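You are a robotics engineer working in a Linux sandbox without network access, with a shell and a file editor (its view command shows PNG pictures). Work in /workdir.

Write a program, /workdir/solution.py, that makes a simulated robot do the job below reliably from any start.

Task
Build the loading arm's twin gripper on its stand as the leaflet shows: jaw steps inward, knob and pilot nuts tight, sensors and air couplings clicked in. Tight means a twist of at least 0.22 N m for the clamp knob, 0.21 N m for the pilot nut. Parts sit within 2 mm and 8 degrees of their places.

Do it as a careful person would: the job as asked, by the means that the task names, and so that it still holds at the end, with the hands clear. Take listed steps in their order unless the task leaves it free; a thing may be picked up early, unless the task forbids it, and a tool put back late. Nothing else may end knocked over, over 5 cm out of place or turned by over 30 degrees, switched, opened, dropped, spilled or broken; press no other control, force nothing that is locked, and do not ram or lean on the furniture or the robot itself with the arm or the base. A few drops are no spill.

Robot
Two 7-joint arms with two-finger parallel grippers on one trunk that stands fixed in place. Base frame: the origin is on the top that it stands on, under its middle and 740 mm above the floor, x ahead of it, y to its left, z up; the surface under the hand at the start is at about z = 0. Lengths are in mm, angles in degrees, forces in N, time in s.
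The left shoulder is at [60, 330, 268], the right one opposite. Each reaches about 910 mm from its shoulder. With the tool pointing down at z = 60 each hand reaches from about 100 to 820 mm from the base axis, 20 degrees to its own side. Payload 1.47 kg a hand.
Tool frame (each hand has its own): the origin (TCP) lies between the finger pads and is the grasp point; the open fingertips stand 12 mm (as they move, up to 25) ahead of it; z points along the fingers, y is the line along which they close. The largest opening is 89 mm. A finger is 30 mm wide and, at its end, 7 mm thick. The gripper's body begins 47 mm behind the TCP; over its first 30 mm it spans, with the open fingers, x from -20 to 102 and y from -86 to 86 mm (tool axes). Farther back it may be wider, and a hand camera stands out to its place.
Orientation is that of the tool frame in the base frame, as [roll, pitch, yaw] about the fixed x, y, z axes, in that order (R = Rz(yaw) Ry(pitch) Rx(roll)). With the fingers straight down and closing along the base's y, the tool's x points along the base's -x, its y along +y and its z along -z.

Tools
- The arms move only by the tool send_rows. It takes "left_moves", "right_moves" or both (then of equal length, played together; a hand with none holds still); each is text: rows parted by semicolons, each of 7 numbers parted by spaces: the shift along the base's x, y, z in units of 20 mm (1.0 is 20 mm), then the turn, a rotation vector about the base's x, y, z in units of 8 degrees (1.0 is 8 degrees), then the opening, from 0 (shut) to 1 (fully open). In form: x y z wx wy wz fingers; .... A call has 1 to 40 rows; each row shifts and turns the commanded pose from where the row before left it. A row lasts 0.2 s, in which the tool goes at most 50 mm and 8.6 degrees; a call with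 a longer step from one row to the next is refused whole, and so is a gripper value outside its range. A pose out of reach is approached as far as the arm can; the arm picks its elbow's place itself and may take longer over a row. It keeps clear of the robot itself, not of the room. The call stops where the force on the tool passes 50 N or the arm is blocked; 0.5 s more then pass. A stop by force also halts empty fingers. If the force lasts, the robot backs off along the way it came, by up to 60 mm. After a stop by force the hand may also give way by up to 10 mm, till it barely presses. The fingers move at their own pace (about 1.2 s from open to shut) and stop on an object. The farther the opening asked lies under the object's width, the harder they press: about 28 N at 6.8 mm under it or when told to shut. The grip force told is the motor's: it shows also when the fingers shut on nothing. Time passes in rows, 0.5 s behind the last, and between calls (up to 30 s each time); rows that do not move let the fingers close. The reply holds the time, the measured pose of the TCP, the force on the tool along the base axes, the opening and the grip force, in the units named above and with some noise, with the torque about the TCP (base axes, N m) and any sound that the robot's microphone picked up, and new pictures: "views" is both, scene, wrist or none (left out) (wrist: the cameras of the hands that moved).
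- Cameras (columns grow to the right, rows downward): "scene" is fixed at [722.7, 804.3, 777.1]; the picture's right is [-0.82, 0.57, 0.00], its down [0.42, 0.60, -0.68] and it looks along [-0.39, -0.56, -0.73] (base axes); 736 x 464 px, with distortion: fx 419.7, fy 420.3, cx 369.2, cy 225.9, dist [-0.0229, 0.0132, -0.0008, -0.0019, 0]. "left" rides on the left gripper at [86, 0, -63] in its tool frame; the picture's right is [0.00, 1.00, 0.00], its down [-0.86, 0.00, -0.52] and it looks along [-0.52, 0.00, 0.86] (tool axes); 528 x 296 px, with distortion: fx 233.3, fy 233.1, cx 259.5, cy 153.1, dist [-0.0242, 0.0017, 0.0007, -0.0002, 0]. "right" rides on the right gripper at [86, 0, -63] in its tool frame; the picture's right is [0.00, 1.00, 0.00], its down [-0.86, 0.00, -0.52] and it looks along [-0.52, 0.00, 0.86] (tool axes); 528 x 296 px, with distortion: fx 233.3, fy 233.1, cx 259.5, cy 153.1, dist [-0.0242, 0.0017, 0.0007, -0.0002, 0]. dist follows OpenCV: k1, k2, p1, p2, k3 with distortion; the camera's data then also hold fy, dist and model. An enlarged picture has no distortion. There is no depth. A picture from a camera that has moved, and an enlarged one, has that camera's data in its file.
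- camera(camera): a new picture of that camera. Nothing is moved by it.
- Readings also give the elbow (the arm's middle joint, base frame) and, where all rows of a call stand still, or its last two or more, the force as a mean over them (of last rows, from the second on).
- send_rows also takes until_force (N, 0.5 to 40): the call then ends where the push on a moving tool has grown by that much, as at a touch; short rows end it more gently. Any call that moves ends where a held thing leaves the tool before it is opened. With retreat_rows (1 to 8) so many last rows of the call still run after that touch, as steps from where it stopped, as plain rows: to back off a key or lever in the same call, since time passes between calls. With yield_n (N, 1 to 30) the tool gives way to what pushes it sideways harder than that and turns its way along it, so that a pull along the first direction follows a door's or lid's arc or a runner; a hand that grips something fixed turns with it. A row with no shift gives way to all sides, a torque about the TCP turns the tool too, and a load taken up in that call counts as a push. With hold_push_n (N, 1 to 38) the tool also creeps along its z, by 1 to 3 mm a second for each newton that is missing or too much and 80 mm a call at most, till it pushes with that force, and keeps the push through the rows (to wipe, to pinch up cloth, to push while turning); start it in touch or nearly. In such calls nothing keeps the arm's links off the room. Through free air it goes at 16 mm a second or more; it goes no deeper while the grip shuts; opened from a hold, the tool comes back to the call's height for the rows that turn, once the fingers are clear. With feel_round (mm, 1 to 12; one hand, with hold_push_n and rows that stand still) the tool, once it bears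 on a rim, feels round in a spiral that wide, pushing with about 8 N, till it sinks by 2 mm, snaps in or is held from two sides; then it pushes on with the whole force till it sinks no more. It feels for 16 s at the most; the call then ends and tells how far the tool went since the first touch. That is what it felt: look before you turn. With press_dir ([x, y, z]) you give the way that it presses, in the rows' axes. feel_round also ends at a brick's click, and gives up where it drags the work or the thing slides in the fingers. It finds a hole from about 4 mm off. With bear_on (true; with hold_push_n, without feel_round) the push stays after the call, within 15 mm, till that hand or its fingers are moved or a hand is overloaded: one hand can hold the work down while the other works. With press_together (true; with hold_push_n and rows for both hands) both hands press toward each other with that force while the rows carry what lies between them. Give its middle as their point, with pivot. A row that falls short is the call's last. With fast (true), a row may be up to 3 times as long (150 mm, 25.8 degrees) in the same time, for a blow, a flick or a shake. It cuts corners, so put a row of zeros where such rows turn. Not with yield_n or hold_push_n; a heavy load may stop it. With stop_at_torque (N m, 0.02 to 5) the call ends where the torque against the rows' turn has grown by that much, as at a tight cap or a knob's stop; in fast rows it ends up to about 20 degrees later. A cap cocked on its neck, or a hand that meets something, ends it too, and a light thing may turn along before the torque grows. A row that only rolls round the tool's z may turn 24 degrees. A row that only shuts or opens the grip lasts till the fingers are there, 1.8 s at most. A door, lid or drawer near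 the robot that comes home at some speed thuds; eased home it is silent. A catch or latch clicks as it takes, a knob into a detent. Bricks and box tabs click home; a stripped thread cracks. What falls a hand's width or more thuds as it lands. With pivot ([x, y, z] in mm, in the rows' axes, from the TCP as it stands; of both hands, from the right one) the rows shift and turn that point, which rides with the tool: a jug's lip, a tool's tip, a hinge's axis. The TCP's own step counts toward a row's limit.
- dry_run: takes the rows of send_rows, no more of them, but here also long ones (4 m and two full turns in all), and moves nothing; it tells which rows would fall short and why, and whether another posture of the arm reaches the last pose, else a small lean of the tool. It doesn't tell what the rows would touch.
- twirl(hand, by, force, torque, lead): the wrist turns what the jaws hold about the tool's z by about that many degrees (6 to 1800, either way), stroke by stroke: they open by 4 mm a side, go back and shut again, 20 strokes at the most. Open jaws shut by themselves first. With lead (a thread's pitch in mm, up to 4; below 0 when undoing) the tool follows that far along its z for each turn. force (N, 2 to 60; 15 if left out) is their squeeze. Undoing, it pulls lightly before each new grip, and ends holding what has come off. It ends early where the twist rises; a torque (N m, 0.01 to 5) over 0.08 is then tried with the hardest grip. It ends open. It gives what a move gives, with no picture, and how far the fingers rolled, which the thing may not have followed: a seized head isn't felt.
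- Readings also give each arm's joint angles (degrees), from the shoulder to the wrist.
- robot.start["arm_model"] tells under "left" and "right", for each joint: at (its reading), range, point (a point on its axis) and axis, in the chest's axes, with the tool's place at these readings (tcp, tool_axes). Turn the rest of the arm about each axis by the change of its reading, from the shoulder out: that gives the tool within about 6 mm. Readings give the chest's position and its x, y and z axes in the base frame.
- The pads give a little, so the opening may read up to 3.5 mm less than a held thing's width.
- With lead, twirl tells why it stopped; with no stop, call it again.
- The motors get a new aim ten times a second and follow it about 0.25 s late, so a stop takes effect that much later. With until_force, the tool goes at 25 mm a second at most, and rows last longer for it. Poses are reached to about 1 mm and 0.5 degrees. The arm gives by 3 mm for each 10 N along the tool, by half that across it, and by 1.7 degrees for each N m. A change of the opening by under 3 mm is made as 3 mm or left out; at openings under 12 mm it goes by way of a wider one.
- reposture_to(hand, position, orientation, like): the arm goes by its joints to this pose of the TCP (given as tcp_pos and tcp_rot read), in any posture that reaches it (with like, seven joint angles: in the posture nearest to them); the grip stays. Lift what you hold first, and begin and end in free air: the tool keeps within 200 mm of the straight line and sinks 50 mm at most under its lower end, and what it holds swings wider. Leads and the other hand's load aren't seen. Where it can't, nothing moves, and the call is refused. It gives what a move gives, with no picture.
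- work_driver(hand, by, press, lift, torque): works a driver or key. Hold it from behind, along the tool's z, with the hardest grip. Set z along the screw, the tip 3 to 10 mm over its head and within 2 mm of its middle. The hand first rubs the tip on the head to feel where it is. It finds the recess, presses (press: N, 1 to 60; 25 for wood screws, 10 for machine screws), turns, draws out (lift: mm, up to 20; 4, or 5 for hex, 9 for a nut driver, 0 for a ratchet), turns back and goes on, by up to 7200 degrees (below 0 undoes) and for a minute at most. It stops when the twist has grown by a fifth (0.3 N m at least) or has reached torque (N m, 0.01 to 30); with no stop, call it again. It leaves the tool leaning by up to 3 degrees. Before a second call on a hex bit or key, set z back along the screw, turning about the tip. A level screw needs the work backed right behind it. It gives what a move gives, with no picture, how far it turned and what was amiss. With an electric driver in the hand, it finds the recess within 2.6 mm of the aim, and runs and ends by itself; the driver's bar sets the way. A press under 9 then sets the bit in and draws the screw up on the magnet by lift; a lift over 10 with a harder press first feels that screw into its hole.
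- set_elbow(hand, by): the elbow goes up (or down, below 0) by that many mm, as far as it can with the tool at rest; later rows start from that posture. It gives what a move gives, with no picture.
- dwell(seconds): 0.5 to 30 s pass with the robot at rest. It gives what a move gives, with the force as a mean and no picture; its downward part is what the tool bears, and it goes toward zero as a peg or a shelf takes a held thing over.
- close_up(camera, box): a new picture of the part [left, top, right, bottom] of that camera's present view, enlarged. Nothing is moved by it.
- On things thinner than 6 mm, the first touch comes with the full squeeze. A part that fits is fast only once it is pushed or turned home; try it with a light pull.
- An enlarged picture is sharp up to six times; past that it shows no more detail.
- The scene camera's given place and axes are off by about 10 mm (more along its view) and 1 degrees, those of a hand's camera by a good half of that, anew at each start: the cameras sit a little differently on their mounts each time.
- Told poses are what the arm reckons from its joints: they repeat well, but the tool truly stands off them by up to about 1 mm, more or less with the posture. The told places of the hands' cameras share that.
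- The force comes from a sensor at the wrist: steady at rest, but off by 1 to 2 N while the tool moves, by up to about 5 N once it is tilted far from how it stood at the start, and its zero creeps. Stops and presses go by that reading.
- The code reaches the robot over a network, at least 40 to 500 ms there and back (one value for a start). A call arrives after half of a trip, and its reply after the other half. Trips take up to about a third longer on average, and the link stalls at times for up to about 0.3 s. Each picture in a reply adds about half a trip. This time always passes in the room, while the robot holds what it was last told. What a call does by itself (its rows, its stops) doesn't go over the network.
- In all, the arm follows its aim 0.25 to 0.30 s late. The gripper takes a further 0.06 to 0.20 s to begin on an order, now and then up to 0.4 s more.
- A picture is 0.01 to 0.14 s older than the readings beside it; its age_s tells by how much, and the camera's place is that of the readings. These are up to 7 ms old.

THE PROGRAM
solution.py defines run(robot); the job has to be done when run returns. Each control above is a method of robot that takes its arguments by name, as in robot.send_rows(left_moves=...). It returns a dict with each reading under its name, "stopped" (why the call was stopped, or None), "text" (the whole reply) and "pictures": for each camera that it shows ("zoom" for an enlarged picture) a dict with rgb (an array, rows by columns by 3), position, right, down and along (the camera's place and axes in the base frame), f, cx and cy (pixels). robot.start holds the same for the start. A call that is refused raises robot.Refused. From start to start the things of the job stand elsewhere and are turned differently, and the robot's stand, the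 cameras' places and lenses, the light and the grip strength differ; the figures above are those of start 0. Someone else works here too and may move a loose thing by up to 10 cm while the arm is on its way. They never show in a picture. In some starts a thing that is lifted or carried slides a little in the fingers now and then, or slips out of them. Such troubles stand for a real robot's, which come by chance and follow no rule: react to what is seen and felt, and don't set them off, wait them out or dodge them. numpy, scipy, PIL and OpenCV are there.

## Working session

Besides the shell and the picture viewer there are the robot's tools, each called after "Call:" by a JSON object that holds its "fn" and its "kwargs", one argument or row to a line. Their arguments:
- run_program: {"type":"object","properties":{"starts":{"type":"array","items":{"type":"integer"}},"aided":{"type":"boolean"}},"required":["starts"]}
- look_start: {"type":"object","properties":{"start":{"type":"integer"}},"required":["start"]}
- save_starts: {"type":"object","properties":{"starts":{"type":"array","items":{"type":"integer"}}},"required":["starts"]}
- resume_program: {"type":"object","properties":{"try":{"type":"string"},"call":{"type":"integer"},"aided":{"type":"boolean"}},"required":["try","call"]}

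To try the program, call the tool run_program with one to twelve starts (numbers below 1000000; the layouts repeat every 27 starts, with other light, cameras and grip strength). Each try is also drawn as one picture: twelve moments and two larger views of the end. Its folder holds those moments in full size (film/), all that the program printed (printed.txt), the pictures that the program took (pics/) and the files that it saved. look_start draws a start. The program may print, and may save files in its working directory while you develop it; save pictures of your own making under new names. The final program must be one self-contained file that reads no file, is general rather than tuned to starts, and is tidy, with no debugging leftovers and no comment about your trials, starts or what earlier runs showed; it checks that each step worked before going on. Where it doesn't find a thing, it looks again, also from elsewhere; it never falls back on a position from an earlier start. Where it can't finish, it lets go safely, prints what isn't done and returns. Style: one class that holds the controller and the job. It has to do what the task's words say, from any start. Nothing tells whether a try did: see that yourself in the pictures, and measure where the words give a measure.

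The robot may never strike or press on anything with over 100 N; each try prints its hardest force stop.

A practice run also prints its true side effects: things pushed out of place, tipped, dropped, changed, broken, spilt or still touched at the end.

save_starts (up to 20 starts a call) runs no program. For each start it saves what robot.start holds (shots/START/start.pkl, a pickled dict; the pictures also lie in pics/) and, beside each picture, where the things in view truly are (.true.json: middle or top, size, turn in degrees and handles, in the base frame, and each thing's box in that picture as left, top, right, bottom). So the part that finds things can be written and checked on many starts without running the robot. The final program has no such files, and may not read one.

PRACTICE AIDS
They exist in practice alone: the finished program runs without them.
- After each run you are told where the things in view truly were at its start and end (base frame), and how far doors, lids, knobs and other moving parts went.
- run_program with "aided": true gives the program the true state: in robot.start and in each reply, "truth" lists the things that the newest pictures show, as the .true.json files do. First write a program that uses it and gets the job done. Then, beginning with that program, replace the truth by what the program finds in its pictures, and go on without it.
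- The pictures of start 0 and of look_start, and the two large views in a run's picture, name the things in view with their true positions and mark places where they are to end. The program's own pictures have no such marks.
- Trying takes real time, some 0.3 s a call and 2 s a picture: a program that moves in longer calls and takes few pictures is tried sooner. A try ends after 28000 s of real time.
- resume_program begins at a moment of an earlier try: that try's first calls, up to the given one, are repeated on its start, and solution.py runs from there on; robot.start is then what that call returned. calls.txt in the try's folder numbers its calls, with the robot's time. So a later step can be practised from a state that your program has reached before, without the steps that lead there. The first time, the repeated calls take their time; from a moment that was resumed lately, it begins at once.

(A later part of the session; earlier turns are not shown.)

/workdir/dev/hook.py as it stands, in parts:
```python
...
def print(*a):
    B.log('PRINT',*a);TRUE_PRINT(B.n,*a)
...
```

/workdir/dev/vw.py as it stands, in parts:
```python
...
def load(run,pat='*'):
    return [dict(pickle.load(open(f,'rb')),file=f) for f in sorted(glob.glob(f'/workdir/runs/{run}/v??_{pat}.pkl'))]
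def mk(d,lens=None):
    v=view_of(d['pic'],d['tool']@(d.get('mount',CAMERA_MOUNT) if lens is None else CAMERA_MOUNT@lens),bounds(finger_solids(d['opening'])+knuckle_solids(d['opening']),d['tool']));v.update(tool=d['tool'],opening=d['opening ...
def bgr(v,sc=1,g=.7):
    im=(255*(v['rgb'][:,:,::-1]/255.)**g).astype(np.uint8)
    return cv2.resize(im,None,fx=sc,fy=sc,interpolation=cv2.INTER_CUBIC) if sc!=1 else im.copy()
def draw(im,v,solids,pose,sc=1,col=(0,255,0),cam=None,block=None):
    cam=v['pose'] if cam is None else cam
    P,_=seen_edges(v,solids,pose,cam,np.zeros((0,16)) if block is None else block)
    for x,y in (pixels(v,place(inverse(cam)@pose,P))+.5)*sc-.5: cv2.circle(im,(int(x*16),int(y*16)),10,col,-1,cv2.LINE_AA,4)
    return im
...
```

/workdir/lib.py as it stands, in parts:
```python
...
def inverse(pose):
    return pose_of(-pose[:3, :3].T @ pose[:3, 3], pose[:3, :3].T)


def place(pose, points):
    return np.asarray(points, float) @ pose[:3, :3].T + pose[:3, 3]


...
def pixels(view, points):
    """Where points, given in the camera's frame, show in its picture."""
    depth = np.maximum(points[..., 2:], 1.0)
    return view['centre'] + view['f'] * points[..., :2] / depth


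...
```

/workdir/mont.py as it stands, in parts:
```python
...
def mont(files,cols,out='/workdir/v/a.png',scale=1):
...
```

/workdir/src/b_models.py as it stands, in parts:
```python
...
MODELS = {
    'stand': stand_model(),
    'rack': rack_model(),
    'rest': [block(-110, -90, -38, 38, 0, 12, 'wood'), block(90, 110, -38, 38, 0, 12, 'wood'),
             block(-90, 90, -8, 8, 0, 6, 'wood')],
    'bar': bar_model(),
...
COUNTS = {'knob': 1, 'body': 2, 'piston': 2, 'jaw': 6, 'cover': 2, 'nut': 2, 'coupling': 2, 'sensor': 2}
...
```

```bash
cd /workdir; cat runs/009_start8/log.txt | cut -c1-260 | sed -n '/STEP 1/,$p' | head -230
```

```text
65 149 STEP 1 coupling real 346
66 154  . send_ 13  [488.9 201.7 209.7] F [-0.5, -0.2, -0.3] w 88.8 J3 -32 J7 -39 
67 154  . set_e 1 {'by': 250} [488.8 201.7 209.7] F [-0.5, -0.3, -0.4] w 88.8 J3 -32 J7 -39 ['left OOR: row 1']
70 160  . send_ 18  [498.7 236.7 185.8] F [-0.3, -0.6, -0.4] w 88.8 J3 -17 J7 95 
72 160 SEARCH left 75 {'rack': 1, 'rest': 1, 'knob': 1, 'body': 2, 'piston': 2, 'jaw': 6, 'cover': 2, 'nut': 2, 'coupling': 1, 'sensor': 2}
73 175  . send_ 27  [370.9  11.6  89.3] F [-0.4, 0.0, -0.2] w 88.8 J3 -38 J7 -152 
74 176  . set_e 1 {'by': 250} [371.   11.9  89.4] F [0.2, -0.3, -0.3] w 88.8 J3 -11 J7 -152 ['left OOR: row 1']
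75 176 INSPECT coupling[165 205  10] y33 t93 e0.69 c0.49 -> coupling[162 204  10] y34 t93 e0.70 c0.71
75 176 GRASP left coupling direct cost 95 lean 53 open 23 [369.5  11.   28.8]
76 184  . send_ 6  [369.7  10.7  83.6] F [0.1, -0.1, -0.6] w 22.8 J3 -9 J7 -145 
77 187  . send_ 11 {'until_force': 7} [369.6  10.7  28.6] F [-0.3, -0.5, -0.3] w 22.8 J3 -8 J7 -154 
78 189  . send_ 1  [368.8  10.8  28.5] F [-0.8, -0.9, 0.7] w 12.8 J3 -8 J7 -154 
79 190  . send_ 6  [369.4  11.1  96.3] F [-0.3, -0.1, -0.3] w 12.8 J3 -8 J7 -142 
80 200  . send_ 40  [410.1 361.6  98. ] F [-0.4, -0.4, -0.3] w 12.8 J3 -15 J7 54 
81 200 HELD (array([-0.23,  0.02, -0.05, -0.  , -0.01,  0.  ]), 0.6374729148938253)
81 200 STAND [ 0.12 -0.14  0.53] 0.04
81 200 SEAT [410.9 361.6  66.8] lean 39
82 201  . send_ 2  [411.7 361.6  82.9] F [-0.2, -0.2, -0.2] w 12.8 J3 -15 J7 48 
83 204  . send_ 13 {'until_force': 10} [411.2 361.8  72.1] F [-0.4, 0.0, -0.1] w 12.8 J3 -16 J7 44 ['stopped in row 12 (left hand): force']
84 208  . send_ 15 {'hold_push_n': 30} [413.2 361.   69.5] F [-9.3, -5.4, 29.8] w 12.8 J3 -16 J7 41 
84 208 PRINT Setback: the coupling does not go home.
85 210  . send_ 8  [410.7 361.6 153.4] F [-0.5, -0.6, -0.7] w 12.8 J3 -12 J7 70 
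86 219  . send_ 37  [370.1  11.2  96.7] F [-0.1, 0.1, -0.6] w 12.8 J3 -2 J7 -142 
87 222  . send_ 11 {'until_force': 9} [369.3  11.5  42.6] F [-0.1, -0.3, -0.4] w 12.8 J3 -2 J7 -151 
88 226  . send_ 14 {'until_force': 4} [369.4  11.3  29.5] F [-0.4, -0.8, 0.2] w 12.8 J3 -4 J7 -153 ['stopped in row 14 (left hand): force']
89 227  . send_ 1  [369.4  11.3  29.5] F [-0.5, -0.7, 0.0] w 22.8 J3 -4 J7 -153 
90 229  . send_ 6  [369.2  11.4  91.9] F [0.1, -0.2, -0.1] w 22.8 J3 -4 J7 -142 
90 229 STEP 1 coupling real 487
91 235  . send_ 2  [369.3  11.3  91.7] F [0.2, -0.1, -0.2] w 88.8 J3 -4 J7 -143 
92 235 INSPECT coupling[162 204  10] y-147 t93 e0.00 c0.00 -> coupling[159 204  10] y35 t93 e0.69 c0.71
92 235 GRASP left coupling direct cost 94 lean 53 open 23 [370.5  13.8  28.8]
93 245  . send_ 5  [370.7  14.7  82.2] F [0.0, -0.3, -0.4] w 23.2 J3 -4 J7 -144 
94 248  . send_ 11 {'until_force': 7} [370.3  14.3  28.8] F [-0.5, 0.0, -0.4] w 23.2 J3 -3 J7 -154 
95 249  . send_ 1  [370.3  14.4  29. ] F [-0.1, -0.2, 0.9] w 12.8 J3 -3 J7 -154 
96 251  . send_ 6  [370.4  14.7  97.2] F [0.1, -0.6, -0.5] w 12.8 J3 -3 J7 -142 
97 261  . send_ 40  [410.1 361.6  98.7] F [-0.2, -0.6, -0.8] w 12.8 J3 -13 J7 53 
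98 261 HELD (array([-0.44,  0.02, -0.14, -0.  , -0.02,  0.  ]), 0.5930272076815567)
98 261 STAND [ 0.12 -0.53  0.37] 0.02
98 261 SEAT [410.3 361.7  67.3] lean 39
99 262  . send_ 2  [410.7 361.8  83.4] F [0.1, -0.6, -0.1] w 12.8 J3 -14 J7 49 
100 265  . send_ 13 {'until_force': 10} [411.1 362.   77.8] F [-0.6, -0.6, -0.1] w 12.8 J3 -14 J7 46 ['stopped in row 8 (left hand): force']
101 270  . send_ 3 {'hold_push_n': 12, 'feel_round': 3} [409.2 363.8  70.5] F [-0.5, -0.3, 0.3] w 12.8 J3 -15 J7 41 ['the left tool went since the first touch: [-2.3, 1.7, -6.9]', 'stopped in row 3 (left hand): it sank and bears again, or is held from two side
102 274  . send_ 15 {'hold_push_n': 30} [410.8 363.6  68.8] F [-8.2, -3.9, 27.9] w 13.2 J3 -16 J7 38 
103 276  . send_ 1  [410.4 363.6  69.1] F [-0.5, -0.3, -0.2] w 22.8 J3 -16 J7 38 
104 278  . send_ 4  [409.1 363.7  99.7] F [-0.3, -0.5, -0.5] w 22.8 J3 -14 J7 51 
105 278 STAND [0.05 0.13 0.56] 0.02
105 278 CHECK coupling ((0.4327435548517041, 0.6078608984295857), 0.3966498188579329)
105 278 STEP 2 sensor real 608
106 291  . send_ 40  [236.2  20.1 169. ] F [-0.8, -0.2, -0.7] w 88.8 J3 4 J7 -116 
107 294  . send_ 10  [176.2  -8.8  90.8] F [-0.3, -1.0, -0.5] w 88.8 J3 9 J7 -151 
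108 294 INSPECT sensor[312  30   9] y-43 t93 e0.67 c0.79 -> sensor[312  31   9] y-42 t93 e0.74 c0.82
108 294 GRASP left sensor direct cost 108 lean 52 open 18 [176.6  -7.4  28.4]
109 300  . send_ 5  [176.3  -7.   82.6] F [-0.4, -0.5, -0.5] w 17.6 J3 9 J7 -151 
110 303  . send_ 11 {'until_force': 7} [176.5  -7.5  28.5] F [-0.7, -1.0, -0.5] w 17.2 J3 9 J7 -155 
111 304  . send_ 1  [176.6  -7.5  28.5] F [-0.6, -1.2, -0.3] w 12.8 J3 9 J7 -155 
112 306  . send_ 6  [176.3  -7.3  96.3] F [-0.2, -0.1, -0.7] w 12.8 J3 10 J7 -150 
113 313  . send_ 29  [462.  310.  103.1] F [-0.3, -0.6, -0.4] w 12.8 J3 -19 J7 -27 
114 313 HELD (array([ 0.17, -0.04,  0.1 ,  0.  ,  0.  ,  0.  ]), 0.5454846079136499)
114 313 STAND [-0.65  0.    0.79] 0.07
114 313 SEAT [461.9 309.8  71.7] lean 40
115 315  . send_ 2  [462.3 308.8  87.8] F [-0.4, -0.6, -0.3] w 12.8 J3 -18 J7 -27 
116 317  . send_ 13 {'until_force': 10} [462.5 310.2  79.6] F [-0.5, -0.3, -0.5] w 12.8 J3 -18 J7 -27 ['stopped in row 10 (left hand): force']
117 335  . send_ 3 {'hold_push_n': 12, 'feel_round': 3} [465.9 308.3  70.8] F [2.8, 1.8, 3.4] w 12.8 J3 -17 J7 -26 ['the left tool went since the first touch: [2.8, -0.9, -2.2]']
118 339  . send_ 15 {'hold_push_n': 30} [465.8 308.8  66.6] F [-4.7, 1.6, 27.9] w 12.8 J3 -17 J7 -25 ['heard: snap']
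119 341  . send_ 1  [465.7 308.9  66.7] F [-0.4, -0.4, -0.5] w 22.8 J3 -17 J7 -25 
120 342  . send_ 4  [463.3 306.5  97.8] F [-0.3, -0.7, -0.4] w 22.8 J3 -17 J7 -26 
121 342 STAND [-0.8  -0.75  0.7 ] 0.03
121 342 CHECK sensor ((0.40227283779544004, 0.12180514474558718), 0.6953380759381449)
121 342 STEP 3 coupling real 769
122 346  . send_ 11  [626.6 419.9 346.7] F [-0.2, -0.7, -0.8] w 88.8 J3 -13 J7 -103 
125 350  . send_ 13  [381.6  92.  278.5] F [-0.5, -0.7, -0.3] w 88.8 J3 8 J7 -4 
128 354  . send_ 12  [ 181.8 -132.3  352.1] F [-0.1, -0.8, -0.9] w 88.8 J3 49 J7 106 
129 355  . set_e 1 {'by': 250} [ 181.7 -132.2  351.8] F [-0.3, -0.9, -0.9] w 88.8 J3 49 J7 106 ['left OOR: row 1']
132 361  . send_ 23  [338.  447.5 371.6] F [-0.2, -0.8, -0.6] w 88.8 J3 -32 J7 -54 
133 362  . set_e 1 {'by': 250} [338.  447.6 371.3] F [-0.5, -0.9, -0.6] w 88.8 J3 -19 J7 -68 ['left OOR: row 1']
136 367  . send_ 17  [674.1 383.1 350.7] F [-0.5, -0.3, -0.6] w 88.8 J3 -9 J7 51 
139 371  . send_ 9  [513.8 640.1 324.2] F [-0.5, -0.6, -0.7] w 88.8 J3 -22 J7 57 
142 378  . send_ 28  [ 83.1  31.6 259.4] F [-0.5, -0.4, -0.6] w 88.8 J3 22 J7 71 
145 384  . send_ 23  [205.4  66.2 259.4] F [-0.4, -0.7, -1.0] w 88.8 J3 -19 J7 -74 
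148 388  . send_ 13  [ 233.8 -265.1  260.7] F [-0.3, -0.2, -0.7] w 88.8 J3 -10 J7 -1 
150 388 SEARCH left 401 {'rack': 1, 'rest': 1, 'knob': 1, 'body': 2, 'piston': 2, 'jaw': 6, 'cover': 2, 'nut': 4, 'coupling': 1, 'sensor': 1}
150 388     rack[302  95   0] y0 t0 e0.77 c0.00; rest[  2 141   0] y0 t0 e0.62 c0.00; cover[-100 -243    0] y135 t0 e0.72 c0.90; body[-307 -239    0] y168 t0 e0.44 c0.76; cover[-404   85    0] y135 t0 e0.78 c0.91; nut[-50 206   0] y135 t0 e0.58 c0.89; jaw[ 19 
151 423  . send_ 18  [ 131.3 -184.2   90.9] F [-0.4, -0.8, -0.6] w 88.8 J3 -4 J7 -58 ['left OOR: row 17 (row 17: the arm would meet the other arm; short by 9.0 mm and 1.0 degrees)']
151 423 NOWAY [ 133. -194.   92.]
152 425  . send_ 2  [ 132.1 -184.6   91. ] F [-0.1, -0.8, -0.6] w 22.4 J3 -4 J7 -58 ['left OOR: row 1 (row 1: the arm would meet the other arm; short by 10.0 mm and 1.0 degrees)']
152 425 NOWAY [ 133. -194.   92.]
153 436  . send_ 30  [ 133.1 -193.8   90.9] F [-0.4, -0.6, -0.4] w 88.4 J3 -26 J7 112 
154 437  . set_e 1 {'by': 250} [ 132.9 -193.5   90.9] F [-0.3, -0.4, -0.5] w 88.4 J3 -26 J7 112 ['left OOR: row 1']
155 437 INSPECT coupling[406 159  10] y-177 t93 e0.70 c0.54 -> coupling[407 156  10] y-176 t93 e0.72 c0.82
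155 437 GRASP left coupling move cost 132 lean 6 open 23 [ 131.6 -192.9   29.6]
156 442  . send_ 5  [ 132.  -192.9   83.5] F [-0.3, -0.7, -0.6] w 22.8 J3 -26 J7 113 
157 445  . send_ 11 {'until_force': 7} [ 131.8 -193.3   29.8] F [-0.2, -0.4, -0.4] w 22.8 J3 -21 J7 109 
158 446  . send_ 1  [ 132.3 -193.    29.8] F [-0.3, -0.2, -0.4] w 14.0 J3 -21 J7 109 
159 448  . send_ 6  [ 131.5 -192.9   97.7] F [-0.2, -0.5, -1.1] w 14.0 J3 -25 J7 114 
160 456  . send_ 31  [509.2 643.2  97.4] F [-0.3, -0.9, -0.6] w 13.2 J3 -42 J7 -104 
161 457  . set_e 1 {'by': 250} [508.9 643.2  97.9] F [-0.2, -1.0, -1.0] w 13.2 J3 -6 J7 -89 ['left OOR: row 1']
162 460  . send_ 11 {'until_force': 9} [509.1 643.6  44. ] F [-0.2, -0.8, -0.9] w 13.2 J3 -6 J7 -88 
163 463  . send_ 14 {'until_force': 4} [509.3 643.9  31.9] F [0.0, -0.8, -0.2] w 13.2 J3 -6 J7 -88 ['stopped in row 13 (left hand): force']
164 465  . send_ 1  [509.3 643.9  31.9] F [0.1, -0.6, -0.5] w 23.2 J3 -6 J7 -89 
165 467  . send_ 6  [508.8 643.8  93.8] F [-0.1, -0.4, -0.9] w 23.2 J3 -6 J7 -89 
166 471  . send_ 11  [506.5 648.2  91.4] F [-0.1, -0.4, -0.7] w 88.8 J3 12 J7 -135 
167 471 INSPECT coupling[-406 -132   12] y-107 t93 e0.00 c0.00 -> coupling[-408 -132   10] y76 t93 e0.69 c0.58
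167 471 GRASP left coupling direct cost 83 lean 63 open 23 [507.3 649.5  26.7]
168 474  . send_ 5  [506.8 649.8  80.1] F [-0.2, -0.4, -0.7] w 22.8 J3 12 J7 -136 
169 477  . send_ 11 {'until_force': 7} [506.5 649.8  26.7] F [-0.1, -0.5, -0.5] w 22.8 J3 12 J7 -139 
170 479  . send_ 1  [506.5 649.9  26.7] F [0.0, -0.7, -0.2] w 13.6 J3 12 J7 -139 
171 481  . send_ 6  [506.7 649.7  94.8] F [0.1, -0.4, -1.3] w 13.6 J3 12 J7 -135 
172 486  . send_ 28  [303.7 144.4 171.7] F [-0.3, -0.5, -0.8] w 0.0 J3 49 J7 -94 ['heard: thud', 'stopped in row 21 (left hand): the held thing left the tool; the commanded pose is now the measured one']
172 486 PRINT Setback: the coupling slipped out of the fingers.
173 487  . send_ 1  [303.7 144.3 171.8] F [-0.6, -0.6, -0.5] w 8.0 J3 49 J7 -94 
174 488  . send_ 2  [303.9 144.3 181.7] F [-0.6, -0.9, -1.0] w 8.0 J3 48 J7 -95 
174 488 STEP 3 coupling real 1026
175 490  . send_ 4  [292.1 140.7 259.9] F [-0.2, -0.9, -0.7] w 88.8 J3 27 J7 -113 
176 492  . set_e 1 {'by': 250} [293.3 141.2 260.1] F [-0.8, -0.8, -0.8] w 88.8 J3 15 J7 -102 ['left OOR: row 1']
179 498  . send_ 25  [278.9 124.2 260.2] F [-0.3, -0.8, -0.8] w 88.8 J3 42 J7 47 
180 500  . set_e 1 {'by': 250} [278.7 124.1 259.9] F [0.1, -0.6, -0.8] w 88.8 J3 6 J7 84 ['left OOR: row 1']
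182 500 SEARCH left 73 {'rack': 1, 'rest': 1, 'knob': 1, 'body': 2, 'piston': 2, 'jaw': 6, 'cover': 2, 'nut': 4, 'sensor': 1}
183 506  . send_ 14  [366.  -24.1 344.8] F [0.1, -0.9, -0.5] w 88.8 J3 0 J7 8 
186 509  . send_ 11  [489.9 327.3 353.9] F [-0.6, -1.1, -0.8] w 88.8 J3 -29 J7 -58 
187 510  . set_e 1 {'by': 250} [490.  326.9 353.9] F [-0.9, -1.1, -0.6] w 88.8 J3 -29 J7 -58 ['left OOR: row 1']
190 513  . send_ 7  [381.4 498.2 356.8] F [-0.5, -0.9, -1.1] w 88.8 J3 -37 J7 -70 
191 514  . set_e 1 {'by': 250} [381.5 498.1 356.6] F [-0.3, -0.8, -0.4] w 88.8 J3 -14 J7 -82 ['left OOR: row 1']
194 521  . send_ 24  [667.6 375.3 356.6] F [-0.3, -0.8, -0.7] w 88.8 J3 -8 J7 93 
197 527  . send_ 23  [116.5  36.  259.8] F [-0.2, -0.5, -0.7] w 88.8 J3 21 J7 72 
200 531  . send_ 13  [ 363.7 -211.2  259.4] F [-0.2, -0.9, -0.6] w 88.8 J3 16 J7 3 
203 538  . send_ 31  [578.5 669.8 259.6] F [-0.8, -0.8, -0.7] w 88.8 J3 -30 J7 -6 
204 539  . set_e 1 {'by': 250} [578.7 669.9 259.7] F [-0.5, -0.7, -0.8] w 88.8 J3 -30 J7 -6 ['left OOR: row 1']
207 546  . send_ 28  [162.3 -56.1 281.4] F [-0.2, -0.6, -0.8] w 88.8 J3 16 J7 -9 
210 551  . send_ 31  [-47.9 105.2 481.2] F [-0.3, -1.0, -0.4] w 88.8 J3 21 J7 -22 ["left OOR: row 17 (row 17: the arm would meet the robot's body; short by 17.0 mm and 4.0 degrees)"]
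210 551 NOWAY [-158.  189.  280.]
211 554  . send_ 12  [ 45.9  70.3 279.9] F [-1.1, -0.5, -0.9] w 88.8 J3 19 J7 -16 
213 554 SEARCH left 401 {'rack': 1, 'rest': 1, 'knob': 1, 'body': 3, 'piston': 2, 'jaw': 6, 'cover': 2, 'nut': 3, 'coupling': 1, 'sensor': 1}
213 554     rack[302  95   0] y0 t0 e0.77 c0.00; rest[  2 141   0] y0 t0 e0.62 c0.00; cover[-100 -243    0] y135 t0 e0.72 c0.90; body[-307 -239    0] y168 t0 e0.44 c0.76; cover[-404   85    0] y135 t0 e0.78 c0.91; nut[-50 206   0] y135 t0 e0.58 c0.89; jaw[ 19 
214 590  . send_ 20  [565.7 237.5  91.9] F [-0.4, -0.2, -0.8] w 88.8 J3 -11 J7 -151 
215 590 INSPECT coupling[-130  158   10] y-3 t93 e0.65 c0.35 -> coupling[-128  156   10] y-8 t93 e0.75 c0.67
215 590 GRASP left coupling direct cost 106 lean 53 open 23 [564.8 235.5  30.2]
216 595  . send_ 5  [564.5 235.2  84.4] F [-0.5, -0.2, -0.6] w 23.2 J3 -12 J7 -154 
217 598  . send_ 11 {'until_force': 7} [564.8 235.4  30.3] F [-0.6, -0.1, -0.8] w 23.2 J3 -11 J7 -155 
218 600  . send_ 1  [564.7 235.4  30.4] F [-0.7, -0.1, -0.7] w 12.8 J3 -11 J7 -155 
219 602  . send_ 6  [565.2 235.2  99.2] F [-0.7, -0.3, -0.8] w 12.8 J3 -10 J7 -152 
220 607  . send_ 22  [202.9 122.9  99.1] F [-0.9, -0.8, -0.6] w 12.8 J3 11 J7 -32 
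221 607 HELD (array([-0.09, -0.03,  0.  ,  0.  , -0.  , -0.  ]), 0.5520686313450993)
221 607 STAND [0.57 0.56 0.59] 0.11
221 607 SEAT [203.  124.4  67.2] lean 39
222 609  . send_ 2  [202.9 125.4  82.4] F [-0.9, -1.1, -1.0] w 12.8 J3 11 J7 -29 
223 611  . send_ 12 {'until_force': 10} [202.7 124.3  77.4] F [-1.0, -1.2, -0.9] w 12.8 J3 11 J7 -29 ['stopped in row 7 (left hand): force']
224 615  . send_ 3 {'hold_push_n': 12, 'feel_round': 3} [201.8 121.5  69.8] F [-1.1, -1.0, 0.2] w 12.8 J3 13 J7 -24 ['the left tool went since the first touch: [-1.1, -2.2, -7.3]', 'stopped in row 3 (left hand): it sank and bears again, or is held from two sid
225 619  . send_ 15 {'hold_push_n': 30} [200.5 120.1  65.3] F [-5.2, 3.2, 29.1] w 12.8 J3 13 J7 -22 ['heard: snap']
226 621  . send_ 1  [200.3 120.1  65.4] F [-1.0, -1.0, -0.3] w 22.8 J3 14 J7 -22 
227 623  . send_ 4  [201.7 122.4  98.5] F [-0.8, -0.9, -0.5] w 22.8 J3 14 J7 -29 
228 623 STAND [ 1.03  1.47 -0.14] 0.01
228 623 CHECK coupling ((0.5955818845606005, 0.4229972297954237), 0.6363329316556611)
228 623 STEP 4 sensor real 1294
229 628  . send_ 8  [ 301.  -149.6   89.7] F [-1.0, -0.5, -1.0] w 88.8 J3 12 J7 -88 
230 628 INSPECT sensor[318 232   9] y-30 t93 e0.65 c0.80 -> sensor[317 231   9] y-32 t93 e0.68 c0.76
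230 628 GRASP left sensor move cost 107 lean 7 open 23 [ 300.6 -148.4   27.8]
231 632  . send_ 5  [ 300.3 -148.1   81.9] F [-1.0, -0.8, -0.6] w 23.2 J3 12 J7 -90 
232 634  . send_ 11 {'until_force': 7} [ 300.  -148.3   27.9] F [-0.8, -0.6, -0.4] w 23.2 J3 9 J7 -88 
233 636  . send_ 1  [ 300.  -148.2   27.8] F [-0.7, -0.9, 0.2] w 12.8 J3 9 J7 -88 
234 638  . send_ 6  [ 300.  -147.5   95.8] F [-0.3, -0.8, -0.7] w 12.8 J3 12 J7 -91 
235 644  . send_ 27  [513.9 634.8  95.6] F [-0.8, -0.7, -0.7] w 12.8 J3 -30 J7 -97 
236 645  . set_e 1 {'by': 250} [513.7 634.8  96.1] F [-0.9, -1.1, -0.6] w 12.8 J3 -15 J7 -90 ['left OOR: row 1']
237 648  . send_ 11 {'until_force': 9} [513.7 634.9  41.7] F [-0.9, -0.6, -0.6] w 12.8 J3 -14 J7 -91 
238 652  . send_ 14 {'until_force': 4} [514.  635.4  27.6] F [-1.0, -1.3, 0.8] w 12.8 J3 -14 J7 -91 
239 653  . send_ 1  [514.4 635.5  27.5] F [0.4, -0.3, 2.0] w 22.8 J3 -14 J7 -91 
240 655  . send_ 6  [513.6 635.   88.9] F [-0.7, -0.7, -0.7] w 22.8 J3 -14 J7 -90 
241 660  . send_ 15  [505.  650.2  87.3] F [-0.6, -0.8, -0.5] w 88.8 J3 2 J7 -138 
242 660 INSPECT sensor[-405 -130    9] y-101 t92 e0.00 c0.00 -> sensor[-405 -130    9] y75 t93 e0.70 c0.86
242 660 GRASP left sensor direct cost 70 lean 62 open 23 [505.3 650.1  26.4]
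243 662  . send_ 5  [505.7 649.9  81.2] F [-0.9, -0.8, -0.9] w 23.6 J3 2 J7 -139 
244 666  . send_ 11 {'until_force': 7} [505.9 650.3  26.6] F [0.0, -0.4, -0.8] w 23.6 J3 2 J7 -141 
245 667  . send_ 1  [505.6 650.5  27.3] F [-0.6, -0.3, -0.6] w 12.8 J3 2 J7 -142 
246 669  . send_ 6  [505.4 649.5  95.3] F [-0.7, -0.5, -1.1] w 12.8 J3 3 J7 -138 
247 676  . send_ 27  [254.8 105.  106.2] F [-0.8, -0.6, -0.6] w 12.8 J3 29 J7 3 
248 676  . set_e 1 {'by': 250} [254.9 105.  106.3] F [-0.8, -0.5, -0.6] w 12.8 J3 29 J7 3 ['left OOR: row 1']
249 676 HELD (array([-0.22, -0.03, -0.05,  0.  , -0.03,  0.  ]), 0.5648983315207251)
249 676 STAND [-1.01 -0.14  0.37] 0.05
249 676 SEAT [254.3 103.9  74.8] lean 29
250 678  . send_ 2  [254.3 103.5  90.8] F [-0.8, -0.7, -1.1] w 12.8 J3 29 J7 4 
251 682  . send_ 13 {'until_force': 10} [254.8 103.   76.5] F [-1.1, 0.0, 0.8] w 12.8 J3 29 J7 4 ['stopped in row 13 (left hand): force']
252 685  . send_ 15 {'hold_push_n': 30} [255.9 101.8  63.8] F [-5.3, 2.0, 30.3] w 12.8 J3 28 J7 6 ['heard: snap']
253 687  . send_ 1  [256.  101.8  63.8] F [-0.9, -1.1, -0.5] w 22.8 J3 28 J7 6 
254 689  . send_ 4  [254.5 103.5  96.3] F [-0.7, -0.5, -0.5] w 22.8 J3 29 J7 3 
255 689 STAND [-1.6   0.1   0.71] 0.06
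255 689 CHECK sensor ((0.611245960755599, 0.11830378874844699), 0.6823601910016286)
256 696  . send_ 30  [ 60.2 710.  739.6] F [-0.8, -0.9, -0.4] w 22.8 J3 -14 J7 23 
```

```bash
cd /workdir; cat runs/009_start4/log.txt | cut -c1-240 | sed -n '/STEP 1/,$p' | grep -v set_e | awk '!/ \. send_/ || /until|hold|heard|OOR/' | head -150; ls runs/009_start8 | grep -v '^w0' | head -30
```

```text
62 137 STEP 1 coupling real 323
68 147 SEARCH left 74 {'rack': 1, 'rest': 1, 'knob': 1, 'body': 2, 'piston': 2, 'jaw': 6, 'cover': 2, 'nut': 2, 'coupling': 2, 'sensor': 2}
71 171 INSPECT coupling[ 280 -129    9] y-19 t93 e0.75 c0.51 -> coupling[ 281 -131    9] y-20 t93 e0.68 c0.46
71 171 GRASP left coupling move cost 122 lean 6 open 23 [109.  107.7  29.6]
73 181  . send_ 11 {'until_force': 7} [108.8 107.5  29.5] F [0.3, -0.2, 0.2] w 22.8 J3 -18 J7 -54 
78 194  . send_ 11 {'until_force': 9} [394.4 545.5  43.1] F [0.2, 0.0, 0.0] w 13.6 J3 -60 J7 -98 
79 198  . send_ 14 {'until_force': 4} [394.6 545.2  30.1] F [0.3, 0.2, 0.7] w 13.6 J3 -55 J7 -100 ['stopped in row 14 (left hand): force']
84 207 INSPECT coupling[-255 -192    9] y-99 t93 e0.00 c0.00 -> coupling[-256 -193    9] y75 t93 e0.71 c0.58
84 207 GRASP left coupling direct cost 83 lean 63 open 23 [391.8 550.7  26.7]
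86 213  . send_ 11 {'until_force': 7} [391.1 550.3  26.9] F [0.0, 0.0, 0.6] w 22.4 J3 -9 J7 -160 
90 221 HELD (array([ 0.15, -0.04,  0.07,  0.  ,  0.02,  0.  ]), 0.5768307262184527)
90 221 STAND [-0.66 -0.84  0.42] 0.07
90 221 SEAT [474.2 324.8  71. ] lean 30
92 226  . send_ 12 {'until_force': 10} [474.8 325.3  77.1] F [0.5, 0.4, 0.6] w 13.6 J3 -8 J7 23 ['stopped in row 11 (left hand): force']
93 229  . send_ 15 {'hold_push_n': 30} [476.1 326.6  65.2] F [-7.4, 3.2, 28.2] w 12.8 J3 -8 J7 22 ['heard: snap']
96 233 STAND [-0.7  -0.91  0.34] 0.01
96 233 CHECK coupling ((0.5000602484029482, 0.25176713054505956), 0.7003053717107592)
96 233 STEP 2 sensor real 497
98 240 INSPECT sensor[  15 -111    9] y148 t93 e0.76 c0.74 -> sensor[  16 -112    9] y147 t93 e0.74 c0.46
100 249 INSPECT sensor[ 204 -138    9] y20 t93 e0.73 c0.76 -> sensor[ 204 -138    9] y21 t93 e0.73 c0.64
102 257 INSPECT sensor[  16 -112    9] y147 t93 e0.74 c0.46 -> sensor[  16 -112    9] y147 t93 e0.73 c0.44
104 265 INSPECT sensor[ 204 -138    9] y21 t93 e0.73 c0.64 -> sensor[ 204 -137    9] y21 t93 e0.72 c0.63
106 272 INSPECT sensor[  16 -112    9] y147 t93 e0.73 c0.44 -> sensor[  16 -112    9] y147 t93 e0.73 c0.46
108 280 INSPECT sensor[ 204 -137    9] y21 t93 e0.72 c0.63 -> sensor[ 204 -138    9] y21 t93 e0.73 c0.63
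110 287 INSPECT sensor[  16 -112    9] y147 t93 e0.73 c0.46 -> sensor[  16 -112    9] y147 t93 e0.72 c0.46
112 296 INSPECT sensor[ 204 -138    9] y21 t93 e0.73 c0.63 -> sensor[ 204 -138    9] y21 t93 e0.73 c0.63
114 304 INSPECT sensor[  16 -112    9] y147 t93 e0.72 c0.46 -> sensor[  16 -112    9] y147 t93 e0.73 c0.46
116 312 INSPECT sensor[ 204 -138    9] y21 t93 e0.73 c0.63 -> sensor[ 204 -138    9] y21 t93 e0.73 c0.62
118 320 INSPECT sensor[  16 -112    9] y147 t93 e0.73 c0.46 -> sensor[  16 -112    9] y147 t93 e0.73 c0.46
120 329 INSPECT sensor[ 204 -138    9] y21 t93 e0.73 c0.62 -> sensor[ 204 -138    9] y21 t93 e0.68 c0.63
122 336 INSPECT sensor[  16 -112    9] y147 t93 e0.73 c0.46 -> sensor[  16 -112    9] y147 t93 e0.73 c0.46
124 344 INSPECT sensor[ 204 -138    9] y21 t93 e0.68 c0.63 -> sensor[ 204 -138    9] y21 t93 e0.73 c0.62
126 352 INSPECT sensor[  16 -112    9] y147 t93 e0.73 c0.46 -> sensor[  16 -112    9] y147 t93 e0.72 c0.46
128 360 INSPECT sensor[ 204 -138    9] y21 t93 e0.73 c0.62 -> sensor[ 204 -138    9] y21 t93 e0.73 c0.61
130 367 INSPECT sensor[  16 -112    9] y147 t93 e0.72 c0.46 -> sensor[  16 -112    9] y147 t93 e0.73 c0.45
132 375 INSPECT sensor[ 204 -138    9] y21 t93 e0.73 c0.61 -> sensor[ 205 -140    9] y18 t93 e0.41 c0.59
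134 382 INSPECT sensor[  16 -112    9] y147 t93 e0.73 c0.45 -> sensor[  16 -112    9] y147 t93 e0.73 c0.43
136 389 INSPECT sensor[ 205 -140    9] y18 t93 e0.41 c0.59 -> sensor[ 204 -138    9] y21 t93 e0.73 c0.62
138 396 INSPECT sensor[  16 -112    9] y147 t93 e0.73 c0.43 -> sensor[  16 -112    9] y147 t93 e0.72 c0.45
140 402 INSPECT sensor[ 204 -138    9] y21 t93 e0.73 c0.62 -> sensor[ 204 -138    9] y21 t93 e0.62 c0.63
142 409 INSPECT sensor[  16 -112    9] y147 t93 e0.72 c0.45 -> sensor[  16 -112    9] y147 t93 e0.73 c0.45
144 416 INSPECT sensor[ 204 -138    9] y21 t93 e0.62 c0.63 -> sensor[ 204 -138    9] y21 t93 e0.72 c0.60
146 424 INSPECT sensor[  16 -112    9] y147 t93 e0.73 c0.45 -> sensor[  16 -112    9] y147 t93 e0.72 c0.46
148 433 INSPECT sensor[ 204 -138    9] y21 t93 e0.72 c0.60 -> sensor[ 204 -138    9] y21 t93 e0.73 c0.63
150 441 INSPECT sensor[  16 -112    9] y147 t93 e0.72 c0.46 -> sensor[  16 -112    9] y147 t93 e0.73 c0.45
152 449 INSPECT sensor[ 204 -138    9] y21 t93 e0.73 c0.63 -> sensor[ 204 -138    9] y21 t93 e0.74 c0.63
154 457 INSPECT sensor[  16 -112    9] y147 t93 e0.73 c0.45 -> sensor[  16 -112    9] y147 t93 e0.72 c0.43
156 466 INSPECT sensor[ 204 -138    9] y21 t93 e0.74 c0.63 -> sensor[ 204 -137    9] y21 t93 e0.71 c0.63
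156 466 PRINT Setback: no sensor can be got.
156 466 PRINT Setback: send_rows was refused: 1.08764 is not a number from 0 to 1.
156 466 PRINT Setback: send_rows was refused: 1.08764 is not a number from 0 to 1.
156 466 PRINT Setback: send_rows was refused: 1.08764 is not a number from 0 to 1.
156 466 PRINT Setback: send_rows was refused: 1.08764 is not a number from 0 to 1.
calls.txt
film
film.png
log.txt
pics
printed.txt
solution.py
state105.pk
state121.pk
state174.pk
state228.pk
state50.pk
state65.pk
state90.pk
```

```bash
cd /workdir; cat dev/vw.py mont.py; cat /tmp/a.txt | tail -30 | cut -c1-200
```

```text
import pickle,glob,cv2,numpy as np
from lib import *
np.set_printoptions(precision=2,suppress=True,linewidth=200)
def load(run,pat='*'):
    return [dict(pickle.load(open(f,'rb')),file=f) for f in sorted(glob.glob(f'/workdir/runs/{run}/v??_{pat}.pkl'))]
def mk(d,lens=None):
    v=view_of(d['pic'],d['tool']@(d.get('mount',CAMERA_MOUNT) if lens is None else CAMERA_MOUNT@lens),bounds(finger_solids(d['opening'])+knuckle_solids(d['opening']),d['tool']));v.update(tool=d['tool'],opening=d['opening']);v['rgb']=d['pic']['rgb'];return v
def bgr(v,sc=1,g=.7):
    im=(255*(v['rgb'][:,:,::-1]/255.)**g).astype(np.uint8)
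    return cv2.resize(im,None,fx=sc,fy=sc,interpolation=cv2.INTER_CUBIC) if sc!=1 else im.copy()
def draw(im,v,solids,pose,sc=1,col=(0,255,0),cam=None,block=None):
    cam=v['pose'] if cam is None else cam
    P,_=seen_edges(v,solids,pose,cam,np.zeros((0,16)) if block is None else block)
    for x,y in (pixels(v,place(inverse(cam)@pose,P))+.5)*sc-.5: cv2.circle(im,(int(x*16),int(y*16)),10,col,-1,cv2.LINE_AA,4)
    return im
import json
KIND={'carrier bar':'bar','gripper body':'body','wedge piston':'piston','jaw cover':'cover','stepped jaw':'jaw','clamp knob':'knob','pilot nut':'nut','jaw sensor':'sensor','air coupling':'coupling'}
def truth(n):
    return [(KIND[t['name']],t) for t in json.load(open(f'/workdir/shots/{n%27}/pics/000_scene.true.json'))['things']]
import sys,cv2,numpy as np
def mont(files,cols,out='/workdir/v/a.png',scale=1):
    ims=[cv2.imread(f) if isinstance(f,str) else f for f in files]
    if scale!=1: ims=[cv2.resize(i,None,fx=scale,fy=scale,interpolation=cv2.INTER_AREA if scale<1 else cv2.INTER_CUBIC) for i in ims]
    H=max(i.shape[0] for i in ims);W=max(i.shape[1] for i in ims)
    rows=(len(ims)+cols-1)//cols
    M=np.zeros((rows*H,cols*W,3),np.uint8)
    for k,i in enumerate(ims):
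        if i.ndim==2:i=cv2.cvtColor(i,cv2.COLOR_GRAY2BGR)
        y,x=k//cols*H,k%cols*W
        M[y:y+i.shape[0],x:x+i.shape[1]]=i
        if isinstance(files[k],str): cv2.putText(M,files[k].split('/')[-1][:-4],(x+3,y+14),0,.45,(0,255,255),1)
    cv2.imwrite(out,M)
if __name__=='__main__': mont(sys.argv[3:],int(sys.argv[1]),scale=float(sys.argv[2]))
Setback: no jaw can be got.
Setback: no jaw can be got.
Setback: no jaw can be got.
Setback: no jaw can be got.
Setback: no jaw can be got.
FAIL the jaw could not be fitted jaw [array([272., 392.,   0.])]
3 right 1354s cpu 379s sim ba:24 kn*:30L19 kn:0 bo*:28L19 bo:0 bo*:38L19 bo:0 pi:14 pi:13 ja:10 ja:11 ja:13 ja:12 ja:15 ! ! ! ! ! ! ! ! ! ! ! ! ! ! ! ! ! ! ! ! ! ! ! ! ! ! ! ! ! ! ! ! ! ! ! ! ! ! ! ! 
5 left 99s cpu 804s sim ba:17 kn:0 bo:0 bo:0 pi:14 pi:13 ja:14 ja:31 ja:41 ja*:86L30 ja:10 ja*:40L19 ja:12 ! ja*:68L30 ja:11 co:12 ! co*:34L10 co:12 nu:7 nu*:54L30 nu:6 co:90L53 co*:119L3 co:88L63 se*
```

```bash
cd /workdir; grep -E "SEARCH|INSPECT|PRINT|STEP" runs/009_start1/log.txt | cut -c1-210 | sed -n 1,70p; grep -E "SEARCH" runs/009_start7/log.txt | cut -c1-210
```

```text
50 102 SEARCH right 451 {'rack': 1, 'bar': 1, 'knob': 1, 'body': 2, 'piston': 2, 'jaw': 6, 'cover': 2, 'nut': 2, 'coupling': 2, 'sensor': 2}
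50 102 STEP 0 bar real 265
52 138 INSPECT bar[  0 140  13] y0 t0 e0.83 c0.00 -> bar[ -1 140  13] y0 t0 e0.81 c0.00
56 148 PRINT Setback: the bar slipped out of the fingers.
58 152 STEP 0 bar real 322
64 160 SEARCH right 80 {'rack': 1, 'bar': 1, 'knob': 1, 'body': 2, 'piston': 2, 'jaw': 6, 'cover': 2, 'nut': 2, 'coupling': 2, 'sensor': 2}
66 182 INSPECT bar[ -1 137  13] y0 t0 e0.78 c0.00 -> bar[ -1 137  13] y0 t0 e0.81 c0.00
77 205 STEP 1 body real 414
83 213 SEARCH right 80 {'rack': 1, 'rest': 1, 'knob': 1, 'body': 3, 'piston': 2, 'jaw': 6, 'cover': 2, 'nut': 2, 'coupling': 2, 'sensor': 2}
85 223 INSPECT body[-240  103    0] y41 t0 e0.46 c0.63 -> body[-240  102    0] y41 t0 e0.43 c0.65
96 253 STEP 2 piston real 499
98 260 INSPECT piston[-271  -22    0] y45 t0 e0.77 c0.82 -> piston[-271  -24    0] y44 t0 e0.62 c0.78
109 290 STEP 3 jaw real 588
111 298 INSPECT jaw[210 226   0] y-5 t0 e0.75 c0.90 -> jaw[209 226   0] y-7 t0 e0.63 c0.93
122 323 STEP 4 jaw real 652
124 328 INSPECT jaw[316 -39   0] y-91 t0 e0.73 c0.87 -> jaw[314 -39   0] y-90 t0 e0.78 c0.97
138 365 STEP 5 jaw real 769
140 372 INSPECT jaw[  91 -105    0] y93 t0 e0.80 c0.83 -> jaw[  91 -104    0] y93 t0 e0.80 c0.94
151 399 STEP 6 cover real 822
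156 422 INSPECT cover[-445  158    0] y44 t0 e0.70 c0.92 -> cover[-445  157    0] y44 t0 e0.58 c0.99
167 450 STEP 7 nut real 911
170 460 INSPECT nut[196 -19   0] y45 t0 e0.52 c0.78 -> None
182 480 SEARCH right 93 {'rack': 1, 'rest': 1, 'knob': 1, 'body': 1, 'piston': 1, 'jaw': 3, 'cover': 1, 'nut': 2, 'coupling': 2, 'sensor': 2}
184 495 INSPECT nut[195 -18   0] y45 t0 e0.49 c0.54 -> None
193 512 SEARCH right 93 {'rack': 1, 'rest': 1, 'knob': 1, 'body': 1, 'piston': 1, 'jaw': 3, 'cover': 1, 'nut': 2, 'coupling': 2, 'sensor': 2}
195 531 INSPECT nut[195 -19   0] y45 t0 e0.50 c0.84 -> None
201 543 SEARCH right 93 {'rack': 1, 'rest': 1, 'knob': 1, 'body': 1, 'piston': 1, 'jaw': 3, 'cover': 1, 'nut': 2, 'coupling': 2, 'sensor': 2}
203 554 INSPECT nut[195 -19   0] y45 t0 e0.60 c0.64 -> None
213 574 SEARCH right 93 {'rack': 1, 'rest': 1, 'knob': 1, 'body': 1, 'piston': 1, 'jaw': 3, 'cover': 1, 'nut': 2, 'coupling': 2, 'sensor': 2}
215 587 INSPECT nut[195 -19   0] y45 t0 e0.56 c0.80 -> None
221 600 SEARCH right 93 {'rack': 1, 'rest': 1, 'knob': 1, 'body': 1, 'piston': 1, 'jaw': 3, 'cover': 1, 'nut': 2, 'coupling': 2, 'sensor': 2}
223 612 INSPECT nut[195 -19   0] y45 t0 e0.59 c0.77 -> None
232 626 SEARCH right 93 {'rack': 1, 'rest': 1, 'knob': 1, 'body': 1, 'piston': 1, 'jaw': 4, 'cover': 1, 'nut': 2, 'coupling': 2, 'sensor': 2}
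234 644 INSPECT nut[195 -19   0] y45 t0 e0.55 c0.70 -> nut[195 -19   0] y44 t0 e0.50 c0.42
53 108 SEARCH right 452 {'rack': 1, 'bar': 1, 'knob': 1, 'body': 2, 'piston': 3, 'jaw': 11, 'cover': 2, 'nut': 4, 'coupling': 2, 'sensor': 2}
72 175 SEARCH right 80 {'rack': 1, 'rest': 1, 'knob': 1, 'body': 2, 'piston': 3, 'jaw': 9, 'cover': 2, 'nut': 6, 'coupling': 2, 'sensor': 2}
```

```bash
cd /workdir; cat >> dev/vw.py <<'E'
def wl(run,n):
    d=pickle.load(open(f'/workdir/runs/{run}/w{n:04d}.pkl','rb'));d['pic']['rgb']=cv2.imdecode(d['pic']['png'],1)
    v=mk(d);v['d']=d;return v
def wn(run): return sorted(int(f[-8:-4]) for f in glob.glob(f'/workdir/runs/{run}/w0*.pkl')+glob.glob(f'/workdir/runs/{run}/w1*.pkl'))
def state(run,n): return pickle.load(open(f'/workdir/runs/{run}/state{n}.pk','rb'))
def show(v,things,sc=1,label=True):
    im=bgr(v,sc)
    for t in things:
        p=pixels(v,place(inverse(v['pose']),t['pose'][:3,3]))
        if -50<p[0]<v['image'].shape[1]+50 and -50<p[1]<v['image'].shape[0]+50 and place(inverse(v['pose']),t['pose'][:3,3])[2]>20:
            draw(im,v,MODELS[t['kind']],t['pose'],sc)
            if label: cv2.putText(im,'%s %.2f %.2f'%(t['kind'],t.get('edges',0),t.get('colour',0)),(int(p[0]*sc)-20,int(p[1]*sc)+20),0,.4,(255,0,255),1)
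    return im
E
cat > /tmp/t.py <<'E'
from vw import *
from mont import mont
ims=[bgr(wl('009_start1',n)) for n in (170,184,195,234)]
mont(ims,2)
print(ims[0].shape)
E
./py /tmp/t.py; grep -A1 "^53 108 SEARCH" runs/009_start7/log.txt | tail -1 | tr ';' '\n'
```

```text
(296, 528, 3)
53 108     bar[  2 140  13] y0 t0 e0.64 c0.00
 rack[301  94   0] y0 t0 e0.77 c0.00
 body[-165 -112    0] y74 t0 e0.65 c0.53
 body[ 80 -84   0] y145 t0 e0.63 c0.76
 jaw[  81 -242    0] y148 t0 e0.80 c0.34
 jaw[ 145 -174    0] y-148 t0 e0.67 c0.80
 coupling[ 186 -233    9] y-107 t93 e0.77 c0.55
 jaw[ 54 230   0] y168 t0 e0.62 c0.31
 jaw[-23 234  16] y167 t136 e0.58 c0.36
 nut[-228  277   14] y-87 t90 e0.52 c0.60
 jaw[-261  435    0] y86 t0 e0.45 c0.73
 cover[-266  144    0] y44 t0 e0.77 c0.87
 piston[-303   48    0] y44 t0 e0.84 c0.68
 piston[-345 -106    0] y44 t0 e0.73 c0.55
 cover[-422  152    0] y44 t0 e0.78 c0.88
 piston[-314   55   45] y-135 t180 e0.64 c0.49
 nut[372 -22   0] y44 t0 e0.62 c0.88
 nut[265 -71   0] y44 t0 e0.59 c0.86
 jaw[275 -23   0] y-25 t0 e0.83 c0.90
 jaw[ 19 224   0] y163 t0 e0.53 c0.39
 knob[311 306   0] y44 t0 e0.62 c0.99
 jaw[227 286   0] y-67 t0 e0.74 c0.83
 nut[139 232  14] y-1 t90 e0.41 c0.65
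 sensor[48 74  9] y-26 t93 e0.76 c0.77
 jaw[197 198   0] y-176 t0 e0.74 c0.69
 sensor[351 186   9] y-91 t93 e0.80 c0.86
 jaw[204  57   0] y165 t0 e0.87 c0.80
 coupling[285 241   9] y31 t93 e0.80 c0.51
 jaw[197 199   0] y13 t0 e0.50 c0.83
```

View /workdir/v/a.png

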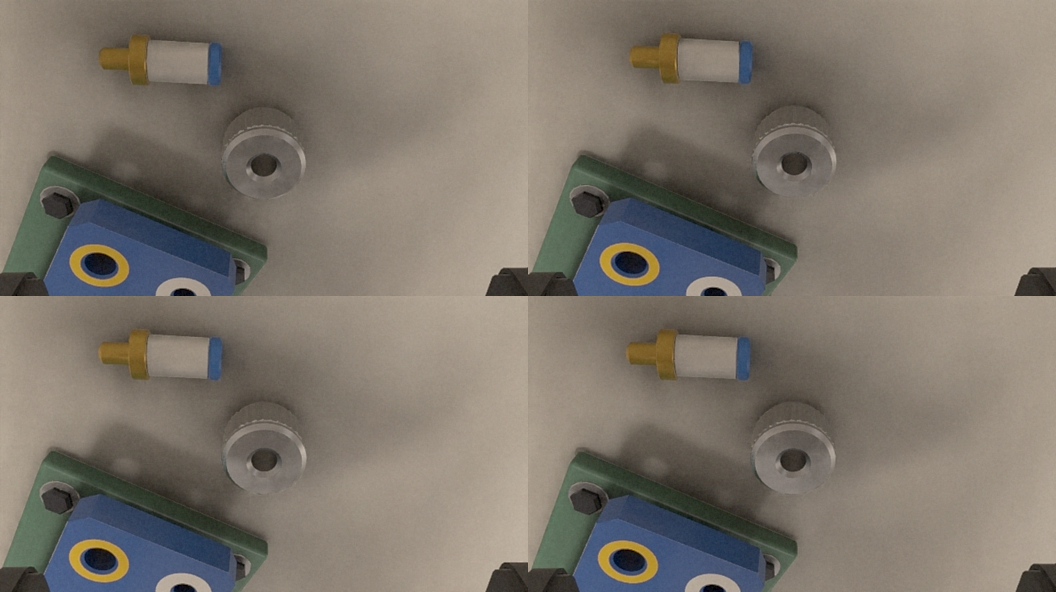

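```bash
cd /workdir; cat > /tmp/t.py <<'E'
from vw import *
from mont import mont
run='009_start7'
st=state(run,53)
ns=[n for n in wn(run) if 20<n<=53]
print(ns)
ims=[]
for n in ns:
    v=wl(run,n)
    im=show(v,[t for t in st['things'] if t['kind'] in COUNTS]);cv2.putText(im,str(n),(5,15),0,.6,(0,255,255),2)
    ims.append(im)
mont(ims[:18],3)
E
./py /tmp/t.py
```

```text
[24, 25, 27, 28, 31, 32, 35, 36, 38, 39, 42, 43, 46, 47, 49, 50, 52, 53]
```

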